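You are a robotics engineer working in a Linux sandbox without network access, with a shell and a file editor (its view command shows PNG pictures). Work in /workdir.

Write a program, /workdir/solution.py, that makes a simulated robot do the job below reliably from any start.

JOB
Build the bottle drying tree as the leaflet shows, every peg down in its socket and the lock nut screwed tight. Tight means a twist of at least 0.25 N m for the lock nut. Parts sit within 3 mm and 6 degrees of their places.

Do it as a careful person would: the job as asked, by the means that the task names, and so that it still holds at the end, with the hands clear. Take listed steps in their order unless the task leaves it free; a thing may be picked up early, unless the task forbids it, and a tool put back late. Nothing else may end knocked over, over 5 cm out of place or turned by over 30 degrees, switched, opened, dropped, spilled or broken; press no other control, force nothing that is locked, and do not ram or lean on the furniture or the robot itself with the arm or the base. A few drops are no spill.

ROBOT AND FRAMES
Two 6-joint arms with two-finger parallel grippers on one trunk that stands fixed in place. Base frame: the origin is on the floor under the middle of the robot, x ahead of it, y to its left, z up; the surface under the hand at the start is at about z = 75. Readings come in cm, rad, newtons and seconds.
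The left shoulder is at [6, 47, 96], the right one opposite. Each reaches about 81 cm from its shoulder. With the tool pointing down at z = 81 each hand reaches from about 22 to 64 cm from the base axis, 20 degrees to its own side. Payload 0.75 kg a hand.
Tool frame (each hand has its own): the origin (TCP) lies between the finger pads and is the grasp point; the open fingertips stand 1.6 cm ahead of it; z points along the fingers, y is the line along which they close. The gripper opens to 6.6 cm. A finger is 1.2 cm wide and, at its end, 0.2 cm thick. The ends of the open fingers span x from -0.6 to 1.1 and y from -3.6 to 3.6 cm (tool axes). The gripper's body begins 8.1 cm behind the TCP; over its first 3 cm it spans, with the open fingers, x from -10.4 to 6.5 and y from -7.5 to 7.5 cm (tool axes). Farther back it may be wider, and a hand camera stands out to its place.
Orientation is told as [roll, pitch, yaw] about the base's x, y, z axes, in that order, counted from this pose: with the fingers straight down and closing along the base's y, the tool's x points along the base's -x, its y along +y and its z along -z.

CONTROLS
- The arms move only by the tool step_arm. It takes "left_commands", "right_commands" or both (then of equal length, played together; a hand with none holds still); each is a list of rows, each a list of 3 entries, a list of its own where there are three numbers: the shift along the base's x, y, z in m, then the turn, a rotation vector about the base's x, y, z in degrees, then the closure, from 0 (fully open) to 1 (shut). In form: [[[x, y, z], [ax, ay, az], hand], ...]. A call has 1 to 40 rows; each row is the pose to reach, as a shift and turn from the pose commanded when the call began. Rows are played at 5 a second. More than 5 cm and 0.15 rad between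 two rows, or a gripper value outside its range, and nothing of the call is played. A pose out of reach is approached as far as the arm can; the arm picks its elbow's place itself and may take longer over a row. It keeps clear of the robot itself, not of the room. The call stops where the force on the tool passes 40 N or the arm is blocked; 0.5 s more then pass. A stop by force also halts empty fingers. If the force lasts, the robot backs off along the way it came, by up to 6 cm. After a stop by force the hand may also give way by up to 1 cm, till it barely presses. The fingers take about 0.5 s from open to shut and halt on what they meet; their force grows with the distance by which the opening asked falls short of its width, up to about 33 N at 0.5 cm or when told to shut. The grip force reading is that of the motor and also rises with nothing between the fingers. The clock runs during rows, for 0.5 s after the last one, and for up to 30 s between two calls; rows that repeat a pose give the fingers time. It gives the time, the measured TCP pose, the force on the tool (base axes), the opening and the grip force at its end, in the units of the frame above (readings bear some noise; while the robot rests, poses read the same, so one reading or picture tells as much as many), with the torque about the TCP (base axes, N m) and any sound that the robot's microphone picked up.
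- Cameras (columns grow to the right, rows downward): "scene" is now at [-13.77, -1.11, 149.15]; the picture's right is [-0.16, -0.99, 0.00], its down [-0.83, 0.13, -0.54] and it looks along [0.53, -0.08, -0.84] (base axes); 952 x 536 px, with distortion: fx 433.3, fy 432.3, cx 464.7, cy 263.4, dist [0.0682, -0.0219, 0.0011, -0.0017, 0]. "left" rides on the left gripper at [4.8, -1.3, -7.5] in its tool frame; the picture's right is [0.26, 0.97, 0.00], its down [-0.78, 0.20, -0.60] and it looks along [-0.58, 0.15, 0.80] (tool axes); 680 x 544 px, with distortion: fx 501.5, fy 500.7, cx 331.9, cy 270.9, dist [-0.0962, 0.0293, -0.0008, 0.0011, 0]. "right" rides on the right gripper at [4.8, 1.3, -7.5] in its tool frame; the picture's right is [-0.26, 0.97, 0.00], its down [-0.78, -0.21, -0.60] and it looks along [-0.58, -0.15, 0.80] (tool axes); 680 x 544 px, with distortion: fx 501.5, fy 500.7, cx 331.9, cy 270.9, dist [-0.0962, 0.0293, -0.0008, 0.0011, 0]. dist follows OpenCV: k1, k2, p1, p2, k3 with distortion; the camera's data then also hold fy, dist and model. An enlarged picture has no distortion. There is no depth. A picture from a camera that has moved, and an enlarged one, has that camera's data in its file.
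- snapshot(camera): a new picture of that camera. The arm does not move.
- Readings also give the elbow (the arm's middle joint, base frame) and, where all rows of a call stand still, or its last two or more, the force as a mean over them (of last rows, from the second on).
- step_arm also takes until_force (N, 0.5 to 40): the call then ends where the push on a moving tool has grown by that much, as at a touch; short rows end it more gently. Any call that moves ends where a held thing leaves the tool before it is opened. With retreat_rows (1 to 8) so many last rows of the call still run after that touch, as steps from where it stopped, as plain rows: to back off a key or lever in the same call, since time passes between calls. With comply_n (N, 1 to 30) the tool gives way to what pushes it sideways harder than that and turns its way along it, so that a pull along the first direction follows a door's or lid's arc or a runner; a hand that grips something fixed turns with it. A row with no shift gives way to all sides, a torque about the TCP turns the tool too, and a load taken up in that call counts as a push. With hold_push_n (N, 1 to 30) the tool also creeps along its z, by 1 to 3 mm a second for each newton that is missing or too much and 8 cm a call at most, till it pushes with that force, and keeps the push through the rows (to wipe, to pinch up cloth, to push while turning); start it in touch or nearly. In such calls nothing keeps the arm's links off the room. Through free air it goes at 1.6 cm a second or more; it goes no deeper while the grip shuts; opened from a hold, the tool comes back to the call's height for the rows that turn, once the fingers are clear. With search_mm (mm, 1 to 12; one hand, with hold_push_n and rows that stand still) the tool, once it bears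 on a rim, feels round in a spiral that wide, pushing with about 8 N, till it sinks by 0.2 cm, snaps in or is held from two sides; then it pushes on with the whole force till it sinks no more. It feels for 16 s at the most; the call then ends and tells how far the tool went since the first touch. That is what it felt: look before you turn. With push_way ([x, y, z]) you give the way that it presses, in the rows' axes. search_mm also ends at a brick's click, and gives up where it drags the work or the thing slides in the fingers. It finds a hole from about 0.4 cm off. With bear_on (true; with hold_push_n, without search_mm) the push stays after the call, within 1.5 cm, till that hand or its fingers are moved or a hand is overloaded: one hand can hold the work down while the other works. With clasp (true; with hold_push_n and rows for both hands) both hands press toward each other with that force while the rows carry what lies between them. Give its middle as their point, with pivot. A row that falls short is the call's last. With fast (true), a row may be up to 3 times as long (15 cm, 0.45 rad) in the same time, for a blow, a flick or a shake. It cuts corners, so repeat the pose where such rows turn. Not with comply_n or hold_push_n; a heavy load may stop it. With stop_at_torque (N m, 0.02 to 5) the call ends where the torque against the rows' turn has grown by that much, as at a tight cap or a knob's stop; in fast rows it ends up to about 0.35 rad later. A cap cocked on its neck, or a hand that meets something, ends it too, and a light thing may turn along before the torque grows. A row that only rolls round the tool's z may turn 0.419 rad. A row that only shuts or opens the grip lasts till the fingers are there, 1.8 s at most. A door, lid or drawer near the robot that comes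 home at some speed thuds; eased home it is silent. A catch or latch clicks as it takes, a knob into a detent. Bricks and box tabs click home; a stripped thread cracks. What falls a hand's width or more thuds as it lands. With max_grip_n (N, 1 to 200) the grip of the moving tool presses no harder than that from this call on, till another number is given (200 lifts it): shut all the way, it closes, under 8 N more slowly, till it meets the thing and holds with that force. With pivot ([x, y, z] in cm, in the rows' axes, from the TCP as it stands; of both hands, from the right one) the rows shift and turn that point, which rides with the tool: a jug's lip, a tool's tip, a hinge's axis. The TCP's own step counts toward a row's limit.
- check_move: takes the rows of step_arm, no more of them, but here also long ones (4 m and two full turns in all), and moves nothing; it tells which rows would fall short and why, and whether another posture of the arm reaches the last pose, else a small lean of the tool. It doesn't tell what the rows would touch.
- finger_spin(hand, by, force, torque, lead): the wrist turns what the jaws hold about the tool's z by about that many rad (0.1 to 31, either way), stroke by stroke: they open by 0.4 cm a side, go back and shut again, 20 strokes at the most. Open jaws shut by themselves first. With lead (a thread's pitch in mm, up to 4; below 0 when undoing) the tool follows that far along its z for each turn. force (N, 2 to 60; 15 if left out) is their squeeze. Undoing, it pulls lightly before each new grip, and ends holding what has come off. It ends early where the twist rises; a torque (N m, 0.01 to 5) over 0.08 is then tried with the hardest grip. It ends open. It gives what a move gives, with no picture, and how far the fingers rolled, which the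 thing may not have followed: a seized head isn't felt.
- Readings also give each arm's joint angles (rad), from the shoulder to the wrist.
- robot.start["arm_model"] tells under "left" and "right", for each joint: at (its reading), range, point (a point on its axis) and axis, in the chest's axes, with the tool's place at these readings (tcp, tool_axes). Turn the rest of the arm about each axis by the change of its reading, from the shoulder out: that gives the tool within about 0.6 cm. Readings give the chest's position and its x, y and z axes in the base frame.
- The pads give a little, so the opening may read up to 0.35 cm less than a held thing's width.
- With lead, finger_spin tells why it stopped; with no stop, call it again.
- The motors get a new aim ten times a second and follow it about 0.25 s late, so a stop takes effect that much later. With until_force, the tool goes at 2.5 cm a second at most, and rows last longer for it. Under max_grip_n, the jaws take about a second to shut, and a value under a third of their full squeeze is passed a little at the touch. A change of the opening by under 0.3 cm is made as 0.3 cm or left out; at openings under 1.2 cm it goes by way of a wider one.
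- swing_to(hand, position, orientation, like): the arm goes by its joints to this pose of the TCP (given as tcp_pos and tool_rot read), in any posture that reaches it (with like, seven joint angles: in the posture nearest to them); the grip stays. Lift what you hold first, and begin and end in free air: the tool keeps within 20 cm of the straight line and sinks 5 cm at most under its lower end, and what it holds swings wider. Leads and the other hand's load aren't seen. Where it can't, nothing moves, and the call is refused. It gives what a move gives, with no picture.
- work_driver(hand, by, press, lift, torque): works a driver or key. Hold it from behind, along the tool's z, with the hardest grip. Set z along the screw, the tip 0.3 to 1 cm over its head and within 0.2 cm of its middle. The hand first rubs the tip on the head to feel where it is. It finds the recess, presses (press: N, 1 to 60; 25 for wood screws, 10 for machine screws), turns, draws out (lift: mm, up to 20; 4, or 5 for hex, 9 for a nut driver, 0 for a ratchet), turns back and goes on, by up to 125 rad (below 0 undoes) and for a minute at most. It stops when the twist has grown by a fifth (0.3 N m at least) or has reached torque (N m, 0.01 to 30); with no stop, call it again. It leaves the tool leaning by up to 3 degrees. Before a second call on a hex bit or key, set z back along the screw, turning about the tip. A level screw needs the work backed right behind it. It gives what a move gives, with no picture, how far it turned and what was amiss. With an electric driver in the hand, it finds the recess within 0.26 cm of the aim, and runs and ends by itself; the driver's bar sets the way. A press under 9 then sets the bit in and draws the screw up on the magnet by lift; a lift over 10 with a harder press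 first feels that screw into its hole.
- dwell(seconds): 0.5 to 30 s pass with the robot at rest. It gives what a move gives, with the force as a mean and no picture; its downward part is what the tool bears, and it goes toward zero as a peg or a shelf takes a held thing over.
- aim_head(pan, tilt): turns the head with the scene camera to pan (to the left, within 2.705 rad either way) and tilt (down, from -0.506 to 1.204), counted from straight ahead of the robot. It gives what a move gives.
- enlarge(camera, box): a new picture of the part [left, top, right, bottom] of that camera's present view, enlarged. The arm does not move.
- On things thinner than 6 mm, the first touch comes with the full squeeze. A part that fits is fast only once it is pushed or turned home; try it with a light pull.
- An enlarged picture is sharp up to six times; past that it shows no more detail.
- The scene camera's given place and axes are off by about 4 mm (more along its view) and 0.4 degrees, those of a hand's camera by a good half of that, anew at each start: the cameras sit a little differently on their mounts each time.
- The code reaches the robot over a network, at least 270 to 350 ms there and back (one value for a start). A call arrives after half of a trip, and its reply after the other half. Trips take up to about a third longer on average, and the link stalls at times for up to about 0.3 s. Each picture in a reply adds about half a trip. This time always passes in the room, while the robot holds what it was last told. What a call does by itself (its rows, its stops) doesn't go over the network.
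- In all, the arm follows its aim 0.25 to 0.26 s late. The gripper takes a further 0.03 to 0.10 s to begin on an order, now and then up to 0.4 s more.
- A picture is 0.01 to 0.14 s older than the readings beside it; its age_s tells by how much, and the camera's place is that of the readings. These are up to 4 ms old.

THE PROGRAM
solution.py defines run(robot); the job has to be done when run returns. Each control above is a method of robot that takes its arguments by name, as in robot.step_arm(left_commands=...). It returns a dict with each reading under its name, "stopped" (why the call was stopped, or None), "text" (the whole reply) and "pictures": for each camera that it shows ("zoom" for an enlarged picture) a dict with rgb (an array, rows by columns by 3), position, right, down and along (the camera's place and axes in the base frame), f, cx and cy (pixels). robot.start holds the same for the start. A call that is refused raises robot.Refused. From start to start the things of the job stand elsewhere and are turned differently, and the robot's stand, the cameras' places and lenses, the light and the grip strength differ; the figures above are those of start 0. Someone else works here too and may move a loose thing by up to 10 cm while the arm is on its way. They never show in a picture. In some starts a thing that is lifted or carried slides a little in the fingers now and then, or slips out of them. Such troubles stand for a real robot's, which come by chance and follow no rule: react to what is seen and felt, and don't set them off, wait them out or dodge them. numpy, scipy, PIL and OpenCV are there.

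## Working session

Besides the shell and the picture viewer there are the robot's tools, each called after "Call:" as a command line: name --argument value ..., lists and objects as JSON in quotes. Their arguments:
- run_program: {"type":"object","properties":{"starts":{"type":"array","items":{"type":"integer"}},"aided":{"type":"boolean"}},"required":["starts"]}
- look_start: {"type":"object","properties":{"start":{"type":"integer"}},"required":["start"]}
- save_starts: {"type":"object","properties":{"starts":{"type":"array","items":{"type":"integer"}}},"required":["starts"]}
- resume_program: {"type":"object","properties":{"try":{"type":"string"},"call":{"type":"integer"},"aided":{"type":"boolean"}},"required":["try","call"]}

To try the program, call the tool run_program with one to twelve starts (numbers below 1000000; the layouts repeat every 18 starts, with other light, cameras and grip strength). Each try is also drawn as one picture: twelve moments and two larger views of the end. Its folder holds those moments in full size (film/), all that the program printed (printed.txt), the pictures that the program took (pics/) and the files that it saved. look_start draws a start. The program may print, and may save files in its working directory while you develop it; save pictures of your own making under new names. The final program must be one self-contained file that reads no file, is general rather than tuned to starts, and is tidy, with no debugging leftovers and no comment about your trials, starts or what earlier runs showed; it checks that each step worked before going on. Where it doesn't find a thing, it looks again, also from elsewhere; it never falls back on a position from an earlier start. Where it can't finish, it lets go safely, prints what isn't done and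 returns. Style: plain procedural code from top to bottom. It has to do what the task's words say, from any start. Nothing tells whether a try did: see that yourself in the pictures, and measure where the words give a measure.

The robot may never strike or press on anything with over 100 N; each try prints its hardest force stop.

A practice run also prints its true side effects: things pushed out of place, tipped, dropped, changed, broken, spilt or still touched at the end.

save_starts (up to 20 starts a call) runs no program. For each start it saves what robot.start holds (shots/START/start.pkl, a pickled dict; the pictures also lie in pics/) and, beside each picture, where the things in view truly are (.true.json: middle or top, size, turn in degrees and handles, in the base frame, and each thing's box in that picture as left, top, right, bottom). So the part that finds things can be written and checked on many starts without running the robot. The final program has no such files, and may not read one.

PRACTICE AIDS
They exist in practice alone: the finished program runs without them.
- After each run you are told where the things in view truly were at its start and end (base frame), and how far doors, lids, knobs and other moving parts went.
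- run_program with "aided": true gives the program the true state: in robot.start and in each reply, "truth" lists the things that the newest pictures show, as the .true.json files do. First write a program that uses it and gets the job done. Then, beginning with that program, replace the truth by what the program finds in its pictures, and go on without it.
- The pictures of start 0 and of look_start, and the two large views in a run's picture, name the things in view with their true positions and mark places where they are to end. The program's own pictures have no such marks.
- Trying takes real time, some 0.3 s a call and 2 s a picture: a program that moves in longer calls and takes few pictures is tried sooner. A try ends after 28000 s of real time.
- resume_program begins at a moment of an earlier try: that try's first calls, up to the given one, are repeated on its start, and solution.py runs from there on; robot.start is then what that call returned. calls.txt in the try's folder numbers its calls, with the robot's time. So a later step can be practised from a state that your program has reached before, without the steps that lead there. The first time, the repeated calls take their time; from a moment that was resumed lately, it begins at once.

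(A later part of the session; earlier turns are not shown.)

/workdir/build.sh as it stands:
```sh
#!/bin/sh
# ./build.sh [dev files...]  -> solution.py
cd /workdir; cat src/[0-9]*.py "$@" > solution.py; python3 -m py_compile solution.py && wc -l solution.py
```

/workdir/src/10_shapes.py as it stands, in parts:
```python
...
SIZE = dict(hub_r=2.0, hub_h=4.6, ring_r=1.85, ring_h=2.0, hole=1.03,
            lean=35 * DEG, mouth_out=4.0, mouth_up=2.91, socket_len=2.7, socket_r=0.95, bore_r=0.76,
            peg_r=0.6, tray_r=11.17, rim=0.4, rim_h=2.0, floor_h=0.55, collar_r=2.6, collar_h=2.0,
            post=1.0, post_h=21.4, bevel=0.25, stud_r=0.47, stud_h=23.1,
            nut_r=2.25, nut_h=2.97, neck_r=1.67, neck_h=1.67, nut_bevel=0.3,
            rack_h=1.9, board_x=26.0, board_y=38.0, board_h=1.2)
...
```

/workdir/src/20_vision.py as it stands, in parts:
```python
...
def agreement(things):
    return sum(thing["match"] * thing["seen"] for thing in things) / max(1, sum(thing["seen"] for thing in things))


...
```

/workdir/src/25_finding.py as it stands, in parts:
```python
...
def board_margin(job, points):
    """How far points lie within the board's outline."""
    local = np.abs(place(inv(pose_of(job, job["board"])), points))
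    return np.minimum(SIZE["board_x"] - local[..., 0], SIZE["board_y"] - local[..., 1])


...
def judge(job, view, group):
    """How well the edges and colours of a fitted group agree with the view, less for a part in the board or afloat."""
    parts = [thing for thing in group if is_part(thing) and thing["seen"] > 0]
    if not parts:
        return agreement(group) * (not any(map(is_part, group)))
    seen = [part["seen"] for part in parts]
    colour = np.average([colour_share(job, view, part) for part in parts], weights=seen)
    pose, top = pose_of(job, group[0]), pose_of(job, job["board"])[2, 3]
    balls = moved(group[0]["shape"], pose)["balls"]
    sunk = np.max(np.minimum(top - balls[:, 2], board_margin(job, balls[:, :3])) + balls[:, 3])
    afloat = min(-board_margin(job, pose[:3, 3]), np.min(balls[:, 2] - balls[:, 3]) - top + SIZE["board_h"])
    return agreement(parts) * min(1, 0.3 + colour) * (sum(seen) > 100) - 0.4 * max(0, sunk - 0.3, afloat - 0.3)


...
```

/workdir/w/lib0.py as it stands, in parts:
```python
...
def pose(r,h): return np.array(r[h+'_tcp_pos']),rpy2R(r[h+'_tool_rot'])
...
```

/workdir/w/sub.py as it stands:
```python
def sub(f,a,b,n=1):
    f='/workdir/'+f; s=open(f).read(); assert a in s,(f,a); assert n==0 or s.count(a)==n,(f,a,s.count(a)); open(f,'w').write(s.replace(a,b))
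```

```bash
cd /workdir && cat src/70_nut.py src/80_run.py w/debug.py w/det.py
```

```text
# ---------------------------------------------------------------- the lock nut
# The hand swings round the stud, so that its fingers turn the nut about the stud's axis.

NUT_GRIP, NUT_OPENING, NUT_TWIST = 2.35, 5.7, 0.5


def nut_tool(job, height, azimuth, tilt):
    """The tool's pose on the nut at this height on the stud; the azimuth counts from the robot's x."""
    return frame(on_post(job, height)[:3, 3]) @ grip_at(NUT_GRIP, azimuth, tilt)


def stroke_range(job, room, height, tilt):
    """The azimuths between which the hand can swing round the stud, first the one from which it tightens."""
    ends = [heading(on_post(job, 0)[:3, 3] - shoulder(room["hand"]))] * 2
    for side, step in enumerate((5 * DEG, -5 * DEG)):
        for _ in range(12):
            tool = nut_tool(job, height, ends[side] + step, tilt)
            reach = min(ease(room["hand"], pose) for pose in (tool, frame(2 * Z) @ tool, tool @ frame(-5 * Z)))
            if reach < 0.1 or clearance(room, tool, NUT_OPENING) < 0.4:
                break
            ends[side] += step
    return ends


def plan_nut(job, nut):
    """Chooses the arm and the grip with which the nut is set on the stud and given its first turn."""
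    plans = []
    for arm, tilt in itertools.product(job["arms"].values(), np.arange(10, 61, 5) * DEG):
        room, pose = surroundings(job, arm), pose_of(job, nut)
        first, last = stroke_range(job, room, SIZE["stud_h"] - 0.3, tilt)
        for azimuth in np.arange(0, 360, 15) * DEG:
            grip = grip_at(NUT_GRIP, azimuth, tilt)
            rating = min(merit(room, pose @ grip @ frame(-back * Z), OPENING) for back in (0, 5.5))
            plans.append((rating + 2 * (first - last) - abs(tilt - 0.7) - 20 * (first - last < 0.5), len(plans), arm, nut, grip))
    check(max(plans)[0] > -10, "the lock nut is out of reach")
    return max(plans)[2:]


def on_stud(job, nut, depth):
    """Whether the nut sits square on the stud, and at least that far down from its tip."""
    pose = inv(on_post(job, SIZE["stud_h"])) @ pose_of(job, nut)
    return norm(pose[:2, 3]) < 0.2 and pose[2, 3] < -depth and angle(pose[:3, 2], Z) < 5 * DEG


def put_nut(job):
    nut, tip = job["nut"], SIZE["stud_h"]
    check(not nut["lost"], "the lock nut is not found")
    if "hand" not in nut["parent"]:
        rest(job)
        pick(job, *plan_nut(job, nut), OPENING)
    arm = nut["parent"]
    grip = grip_of(job, arm, nut)
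    first, last = stroke_range(job, surroundings(job, arm), tip - 0.3, angle(grip[:3, 2], -Z))
    yaw = first - heading(-grip[:3, 0]) - heading(on_post(job, 0)[:3, 0])
    nut["haunts"].append(haunt(job, job["base"], on_post(job, tip - 0.25), True))
    for _ in range(3):
        travel(job, arm, on_post(job, tip + 1.5, yaw) @ grip_of(job, arm, nut))
        watch(job, other_arm(job, arm), on_post(job, tip)[:3, 3], 30)
        for height in (0.5, 0.3):
            look_at_held(job, arm, nut)
            hover(job, arm, nut, on_post(job, tip + height, yaw))
        press(job, arm, nut, [on_post(job, tip, yaw)] * 6, range(1, 7))
        yaws = np.linspace(yaw, yaw - first + last, 26)
        press(job, arm, nut, [on_post(job, tip - 0.1, turn) for turn in yaws], [4] * len(yaws))
        jostle(job, job["base"])
        look_at_held(job, arm, nut)
        if on_stud(job, nut, 0.12):
            height = height_over(job, nut, on_post(job, 0))
            press(job, arm, nut, [on_post(job, height, yaws[-1])] * 2, [0, 0])
            set_grip(job, arm, NUT_OPENING)
            attach(job, nut, job["base"], on_post(job, height), doubt([0.05, 0.05, 0.2], [2, 2, 0.1]))
            nut["placed"] = True
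            return go(job, arm, pose_of(job, arm) @ frame(-5 * Z))
        go(job, arm, on_post(job, tip + 1.5, yaws[-1]) @ grip_of(job, arm, nut), free=False)
    raise Trouble("the lock nut does not take on its thread")


def plan_strokes(job):
    """The arm and the tilt that give the longest strokes on the nut, all the way down."""
    plans = []
    for arm, tilt in itertools.product(job["arms"].values(), np.arange(10, 66, 5) * DEG):
        room = surroundings(job, arm, [job["nut"]])
        spans = [np.subtract(*stroke_range(job, room, height, tilt)) for height in (stack_top(job), SIZE["stud_h"])]
        plans.append((min(spans) - 0.5 * abs(tilt - 0.7), len(plans), arm, tilt))
    check(max(plans)[0] > 0, "the lock nut is out of reach")
    return max(plans)[2:]


def stroke(job, arm, height, azimuths, tilt):
    """Turns the nut through the azimuths; tells whether the twist has risen to that of a tight nut."""
    set_grip(job, arm, 0)
    check(grips(arm, job["nut"]), "the fingers have missed the lock nut")
    push = -2 * Z * (height > SIZE["stud_h"] - 0.45)
    try:
        bear(job, arm, [nut_tool(job, height, azimuth, tilt) for azimuth in azimuths], push, PAD, stop_at_torque=NUT_TWIST)
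    except Trouble:
        if "torque" not in job["reply"]["stopped"]:
            raise
    risen = bool(job["reply"]["stopped"]) or job["reply"][arm["hand"] + "_moment"][2] > NUT_TWIST + 0.3
    set_grip(job, arm, NUT_OPENING)
    return risen


def tighten_nut(job):
    nut, rises = job["nut"], 0
    rest(job)
    arm, tilt = plan_strokes(job)
    watch(job, other_arm(job, arm), on_post(job, SIZE["stud_h"])[:3, 3], 32)
    set_grip(job, arm, NUT_OPENING)
    for count in range(50):
        height = height_over(job, nut, on_post(job, 0))
        first, last = stroke_range(job, surroundings(job, arm, [nut]), height, tilt)
        if count == 0:
            travel(job, arm, nut_tool(job, height, first, tilt) @ frame(-4 * Z))
            go(job, arm, nut_tool(job, height, first, tilt))
        else:
            back = np.linspace(heading(pose_of(job, arm)[:3, 2]), first, 16)
            glide(job, arm, [backward(arm["hand"], nut_tool(job, height, azimuth, tilt)) for azimuth in back])
        loosen(job, nut, doubt([0.02, 0.02, 0.1], [0.5, 0.5, 0.1]))
        jostle(job, nut, 0.2, 4)
        check(observe(job, ["left", "right"], [nut]) and on_stud(job, nut, 0.1), "the lock nut is not seen on the stud")
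        height = height_over(job, nut, on_post(job, 0))
        gap = height - stack_top(job)
        if rises >= 2 and gap < 0.15:
            job["tight"] = True
            return go(job, arm, pose_of(job, arm) @ frame(-5 * Z))
        settle(job, arm, nut_tool(job, height, first, tilt), 0.15, PAD, 2)
        azimuths = np.linspace(first, last, int((first - last) / (1.5 * DEG if gap < 0.15 else 4.5 * DEG)) + 2)
        rises = rises + 1 if stroke(job, arm, height, azimuths, tilt) else 0
    raise Trouble("the lock nut does not get tight")


# ---------------------------------------------------------------- the whole job

ORDER = ["ring", "red", *["long"] * 4, "ring", "green", *["long"] * 4, "ring", "red", *["short"] * 4, "nut"]


def progress(job):
    return sum(thing["placed"] for thing in job["all"])


def free_hands(job):
    """Opens each hand that holds no loose part."""
    for arm in job["arms"].values():
        part = held_by(job, arm)
        if part is not None and not grips(arm, part):
            set_lost(job, part, True)
        if arm["closure"] == 1:
            width = 0 if held_by(job, arm) is not None else min(arm["width"] + 1.4, OPENING)
            set_grip(job, arm, width, max_grip_n=FULL_GRIP)


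def regain(job):
    """Clears the view and finds all things that stand on the board anew."""
    free_hands(job)
    rest(job)
    for thing in job["things"]:
        if thing["parent"] is job["board"] and is_needed(job, thing):
            mislay(job, thing)
    hunt(job)


def next_step(job, after_trouble):
    if job["board"]["lost"]:
        survey(job)
    elif after_trouble:
        regain(job)
    check(not job["base"]["lost"], "the base is not found")
    for arm in job["arms"].values():
        if not arm["calibrated"]:
            calibrate(job, arm)
    if missing(job) and progress(job) == 0 and not after_trouble:
        hunt(job)
    kind = ORDER[progress(job)] if progress(job) < len(ORDER) else None
    if kind in THICKNESS:
        put_sleeve(job, kind)
    elif kind in PEG_LENGTH:
        put_peg(job, kind)
    elif kind == "nut":
        put_nut(job)
    else:
        tighten_nut(job)


def leave(job):
    """Sets down what is held and takes the hands away."""
    free_hands(job)
    for arm in job["arms"].values():
        if held_by(job, arm) is not None:
            put_back(job, arm)
    rest(job)


def run(robot):
    job, troubles, after_trouble = new_job(robot), [], False
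    while not job["tight"] and troubles.count(progress(job)) < 5:
        try:
            next_step(job, after_trouble)
            after_trouble = False
        except (Trouble, robot.Refused) as trouble:
            print(f"Step {progress(job) + 1}: {trouble}.")
            troubles.append(progress(job))
            after_trouble = True
    try:
        leave(job)
    except (Trouble, robot.Refused) as trouble:
        print(f"The hands are not clear: {trouble}.")
    left_out = [NAME[kind] for kind in ORDER[progress(job):]]
    if left_out:
        print("Not fitted: " + ", ".join(left_out) + ".")
    print("The tree is built and its lock nut is tight." if job["tight"] else "The lock nut is not tight.")


# ======== development only
import pickle, time, os
np.set_printoptions(precision=2,suppress=True,linewidth=200)
LOG=open('log.txt','w'); T0=time.time(); DBG={'n':0,'job':None}
def log(*a):
    j=DBG['job']; print('[%5.0f %5.0f]'%(j['reply']['time_s'] if j else 0,time.time()-T0),*a,file=LOG,flush=True)
_new_job=new_job
def new_job(robot):
    DBG['job']=_new_job(robot); return DBG['job']
def lean(job):
    return {k:v for k,v in job.items() if k not in('robot','overview','reply')}
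_look=look; _fit=fit; _observe=observe
def fit(job,views,groups,start=None):
    k={'start':start}
    if not DBG.get('obs'): return _fit(job,views,groups,**k)
    DBG['n']+=start is None; n=DBG['n']; things=[t for g in groups for t in g]
    if start is None: dump('f%03d.pkl'%n,job,views,groups)
    before=[pose_of(job,t) for t in things]; cam=[v['pose'] for v in views]
    r=_fit(job,views,groups,**k); m=job['mean']; job['mean']=r['mean']; follow(job,views); o=[]
    for t,b in zip(things,before):
        if t['seen']>150:
            d=twist_to(b,pose_of(job,t)); o.append('%s %.2f/%d'%(t['kind'],t['match'],t['seen'])+(' d%.2f,%.1f'%(norm(d[:3]),norm(d[3:])/DEG) if norm(d[:3])>.1 or norm(d[3:])>.02 else ''))
    log('fit',n,'surprise %.1f'%r['surprise'],'cam',' '.join('%.2f,%.2f'%(norm(twist_to(c,v['pose'])[:3]),norm(twist_to(c,v['pose'])[3:])/DEG) for c,v in zip(cam,views)),'|',' '.join(o))
    job['mean']=m; follow(job,views)
    return r
def observe(job,*a,**k):
    DBG['obs']=1
    try: r=_observe(job,*a,**k)
    finally: DBG['obs']=0
    if not r: log('  REJECTED')
    return r
_take_in=take_in
def take_in(job,reply):
    t=reply.get('text','')
    if reply.get('stopped') or 'sound' in t.lower() or 'heard' in t.lower(): log('  REPLY',reply.get('stopped'),[l for l in t.split('\n') if not l.startswith(('left_','right_','chest','head','time'))])
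    return _take_in(job,reply)
_play=play; MOT=open('motion.txt','w')
def play(job,arm,aims,**k):
    try: return _play(job,arm,aims,**k)
    finally:
        h=arm['hand']; r=job['reply']
        print(r['time_s'],SIDE[h],int(bool(r['stopped']) or bool(k)),*np.round(np.r_[arm['aim'],arm['read'],arm['ways'],r[h+'_force'],r[h+'_moment'],joint_error(job,arm)],5),file=MOT,flush=True)
def status(job,arm,goal=None,tag=''):
    h=arm['hand']; r=job['reply']; p=pose_of(job,arm)
    log(tag,h,'tcp',p[:3,3],'' if goal is None else 'miss %s %s'%(twist_to(goal,p)[:3],twist_to(goal,p)[3:]/DEG),'F',r[h+'_force'],'M',r[h+'_moment'],'w',arm['width'],'lead',np.round((arm['aim']-arm['read'])*1000).astype(int),''.join('+' if w>0 else '-' for w in arm['ways']))
def traced(name):
    f=globals()[name]
    def g(job,*a,**k):
        r=f(job,*a,**k); arm=next((x for x in a if isinstance(x,dict) and 'hand' in x),None); goal=next((x for x in a if isinstance(x,np.ndarray) and x.shape==(4,4)),None)
        if arm is not None: status(job,arm,goal,name+('' if r is None else ' %s'%np.round(r,2)))
        return r
    globals()[name]=g
for _n in ('travel','go','settle','set_grip'): traced(_n)
class Counted:
    def __init__(s,robot,n=0): s.r=robot; s.n=n; s.start=robot.start; s.Refused=robot.Refused
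    def __getattr__(s,name):
        f=getattr(s.r,name)
        def g(**k):
            s.n+=1; return f(**k)
        return g
_new_job2=new_job
def new_job(robot): return _new_job2(Counted(robot))
START=int(os.getcwd().split('start')[-1].split('_')[0]) if 'start' in os.getcwd() else 0
def wrapf(name,after):
    f=globals()[name]
    def g(job,*a,**k):
        t=time.process_time(); r=f(job,*a,**k); log(name.upper(),after(job,r,*a,**k),'cpu %.1f'%(time.process_time()-t)); return r
    globals()[name]=g
def _g(job,part,grip): P=pose_of(job,part); return '%s %s az %.0f tilt %.0f'%(part['kind'],P[:3,3],heading(-(P@grip)[:3,0])/DEG,angle(grip[:3,2],-Z)/DEG)
def _b(job): P=pose_of(job,job['base']); return 'base %s %.1f'%(P[:3,3],heading(P[:3,0])/DEG)
def _rel(job,part,M=None): P=inv(pose_of(job,job['base']) if M is None else M)@pose_of(job,part); return str(np.r_[P[:3,3],np.array([*P[:2,2],wrap(heading(P[:3,0]),np.pi/2)])/DEG])
wrapf('plan_sleeve',lambda job,r,arm,kind:_g(job,*r)+' down %s'%np.array(way_down(job,surroundings(job,arm),kind,r[1])))
wrapf('plan_peg',lambda job,r,*a:_g(job,*r))
wrapf('plan_nut',lambda job,r,*a:r[0]['hand']+' '+_g(job,*r[1:]))
wrapf('plan_turn',lambda job,r,arm,turn:'%.0f '%(turn/DEG)+('none' if r is None else '%.0f tilt %.0f'%(r[0]/DEG,angle(r[1][:3,2],-Z)/DEG)))
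wrapf('plan_strokes',lambda job,r:'%s tilt %.0f'%(r[0]['hand'],r[1]/DEG))
_tb=turn_base; DBG['turns']=START
def turn_base(job,arm,turn,tool):
    DBG['turns']+=1; DBG['sway']=[(1.2,5,6,4),(1.0,8,6,4),(0.8,8,7.5,3),(1.4,7,6,4)][DBG['turns']%4]; a=on_post(job,0)
    _tb(job,arm,turn,tool); d=twist_to(a,on_post(job,0)); log('TURNED',DBG['sway'],'level %.0f'%stack_top(job),'tilt %.0f'%(angle(tool[:3,2],-Z)/DEG),'asked %.0f got %.0f eff %.2f'%(turn/DEG,d[5]/DEG,d[5]/turn),'moved',d[:2],_b(job))
wrapf('look_at_held',lambda job,r,arm,part,*a:'%s %.2f pads %s rel %s'%(part['kind'],part['match'],np.r_[(grip_of(job,arm,part)@frame(PAD))[:3,3],heading(-grip_of(job,arm,part)[:3,0])/DEG,angle(grip_of(job,arm,part)[:3,2],-Z)/DEG],_rel(job,part)))
wrapf('press',lambda job,r,arm,part,*a:_rel(job,part)+' F %s'%job['reply'][arm['hand']+'_force'])
wrapf('slip_on',lambda job,r,*a:r)
wrapf('lower_sleeve',lambda job,r,arm,part,yaw,low:'%s %.2f low %.1f %s %s'%(part['kind'],part['match'],low,_rel(job,part),_b(job)))
wrapf('seat_peg',lambda job,r,arm,peg,hub,yaw:'%.2f %s %s'%(peg['match'],_rel(job,peg,in_socket(job,hub,peg['socket'],0)),_b(job)))
wrapf('stroke',lambda job,r,arm,h,az,tilt:'%s h %.2f %.0f..%.0f ended %.0f %s'%(r,h,az[0]/DEG,az[-1]/DEG,heading(pose_of(job,arm)[:3,2])/DEG,_b(job)))
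wrapf('bear',lambda job,r,arm,poses,*a,**k:'miss %s M %s w %s'%(twist_to(poses[-1],pose_of(job,arm))*[1,1,1,57.3,57.3,57.3],job['reply'][arm['hand']+'_moment'],arm['width']))
wrapf('hunt',lambda job,r,*a:'missing %s | '%[t['kind'] for t in missing(job)]+' '.join('%s %.2f %s'%(t['kind'],t.get('match',0),np.round(pose_of(job,t)[:2,3],1)) for t in job['things'] if t['parent'] is job['board']))
_find_lost=find_lost
def dump(name,job,views,groups):
    shapes=[t.pop('shape') for t in job['all']]; d=lean(job); d['overview']={k:v for k,v in job['overview'].items() if k in('camera','focal','centre','dist','pose')}
    V=[{k:(cv2.imencode('.png',v)[1] if k=='rgb' else v) for k,v in w.items() if k in('camera','rgb','focal','centre','dist','screens','pose')} for w in views]
    pickle.dump((d,V,groups),open(name,'wb'))
    for t,s in zip(job['all'],shapes): t['shape']=s
def find_lost(job,views,enough):
    DBG['n']+=1; dump('f%03d.pkl'%DBG['n'],job,views,[]); r=_find_lost(job,views,enough); log('find_lost',DBG['n'],[t['kind'] for t in missing(job)])
_next=next_step
def next_step(job,after):
    log('STEP',progress(job)+1,after)
    try: return _next(job,after)
    except Exception as e: log('TROUBLE',repr(e)); raise
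exec(open('w/dev.py').read())
ims=[]
_b=best_of
def best_of(job,view,thing,*a):
    r=_b(job,view,thing,*a); S.append('%s%.2f'%(thing['kind'][:2],r[0])); return r
for n in map(int,sys.argv[1:]):
    t0=time.time(); job,V=survey_job('007',n); views=V[1:]; S=[]
    find_at_patches(job,V[:1],[job['base']],0.4); find_board(job); t1=time.time(); find_lost(job,views,0.6)
    print(n,'time %.0f %.0f'%(t1-t0,time.time()-t1),'missing',[m['kind'] for m in missing(job)],'base',pose_of(job,job['base'])[:3,3]-post(n),'%.1f'%(heading(pose_of(job,job['base'])[:3,0])/DEG),' '.join(S))
    T=truth(n); o=[]
    for t in job['things']:
        P=pose_of(job,t); k=t['kind']
        if k in('ring','red','green'):
            c=place(P,MIDDLE[k]*Z); b=min(T,key=lambda b:norm(b['centre']-c))
            o.append('%s e%.1f y%.0f t%.0f/%d'%(k,norm(c-b['centre']),wrap(heading(P[:3,0])/DEG-b['yaw'],90),angle(P[:3,2],Z)/DEG,b['tilt']))
    print('   ',' | '.join(o))
    ims+=[overlay(job,v,job['things']) for v in V]
    shapes=[t.pop('shape') for t in job['all']]; job.pop('robot'); job['overview']={k:v for k,v in job['overview'].items() if k in('camera','focal','centre','dist','pose')}; job.pop('reply')
    pickle.dump((job,[],[]),open('/workdir/runs/jobs/f%03d.pkl'%n,'wb'))
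sheet(ims[:4],'w/a.png',2)
```

```bash
cd /workdir && cat w/sub.py && python3 - <<'E'
exec(open('w/sub.py').read())
sub('src/25_finding.py','''    afloat = min(-board_margin(job, pose[:3, 3]), np.min(balls[:, 2] - balls[:, 3]) - top + SIZE["board_h"])
    return agreement(parts) * min(1, 0.3 + colour) * (sum(seen) > 100) - 0.4 * max(0, sunk - 0.3, afloat - 0.3)''','''    afloat = min(-board_margin(job, pose[:3, 3]), np.min(balls[:, 2] - balls[:, 3]) - top + SIZE["board_h"])
    misfit = 0 if job["board"]["lost"] else max(0, sunk - 0.3, afloat - 0.3)
    return agreement(parts) * min(1, 0.3 + colour) * (sum(seen) > 100) - 0.4 * misfit''')
E
export OMP_NUM_THREADS=1; (python3 w/det.py 0 8 > /tmp/d1.txt 2>&1 &) ; python3 w/det.py 10 13 > /tmp/d2.txt 2>&1; sleep 20; cat /tmp/d1.txt /tmp/d2.txt
```

```text
def sub(f,a,b,n=1):
    f='/workdir/'+f; s=open(f).read(); assert a in s,(f,a); assert n==0 or s.count(a)==n,(f,a,s.count(a)); open(f,'w').write(s.replace(a,b))
0 time 2 9 missing [] base [ 1.    0.38 -0.12] 0.3 ba0.82 bo0.84 le0.79 ba0.90 lo0.95 sh0.97 nu0.80 ri0.29 ri0.97 ri0.10 ri0.93 ri0.18 ri0.99 re0.88 re0.86 gr0.88
    ring e0.8 y0 t0/0 | ring e0.7 y1 t0/0 | ring e0.7 y0 t0/0 | red e0.8 y-0 t12/13 | red e0.7 y1 t0/0 | green e0.9 y0 t12/12
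8 time 1 8 missing [] base [ 0.76 -0.54  0.03] -1.2 ba0.85 bo0.83 le0.80 ba0.92 lo0.96 sh0.97 nu0.87 ri0.32 ri0.97 ri0.88 ri0.15 ri0.85 re0.88 re0.84 gr0.85
    ring e0.6 y-1 t0/0 | ring e0.6 y-1 t0/0 | ring e0.8 y-1 t1/0 | red e0.6 y-1 t0/0 | red e0.7 y0 t0/0 | green e0.6 y-1 t14/14
10 time 1 9 missing [] base [ 0.8   0.69 -0.12] -1.3 ba0.85 bo0.78 le0.78 ba0.90 lo0.93 sh0.98 nu0.91 ri0.31 ri0.24 ri0.95 ri0.88 ri0.94 re0.89 re0.84 gr0.90
    ring e0.7 y-0 t0/0 | ring e0.7 y0 t0/0 | ring e0.8 y5 t26/26 | red e0.7 y-0 t14/14 | red e0.7 y0 t0/0 | green e0.7 y0 t0/0
Traceback (most recent call last):
  File "/workdir/w/det.py", line 7, in <module>
    t0=time.time(); job,V=survey_job('007',n); views=V[1:]; S=[]
                          ~~~~~~~~~~^^^^^^^^^
  File "<string>", line 13, in survey_job
IndexError: list index out of range
```

```bash
cd /workdir && ./build.sh w/debug.py && python3 -c "import ast;ast.parse(open('solution.py').read())"
```

```text
1985 solution.py
```

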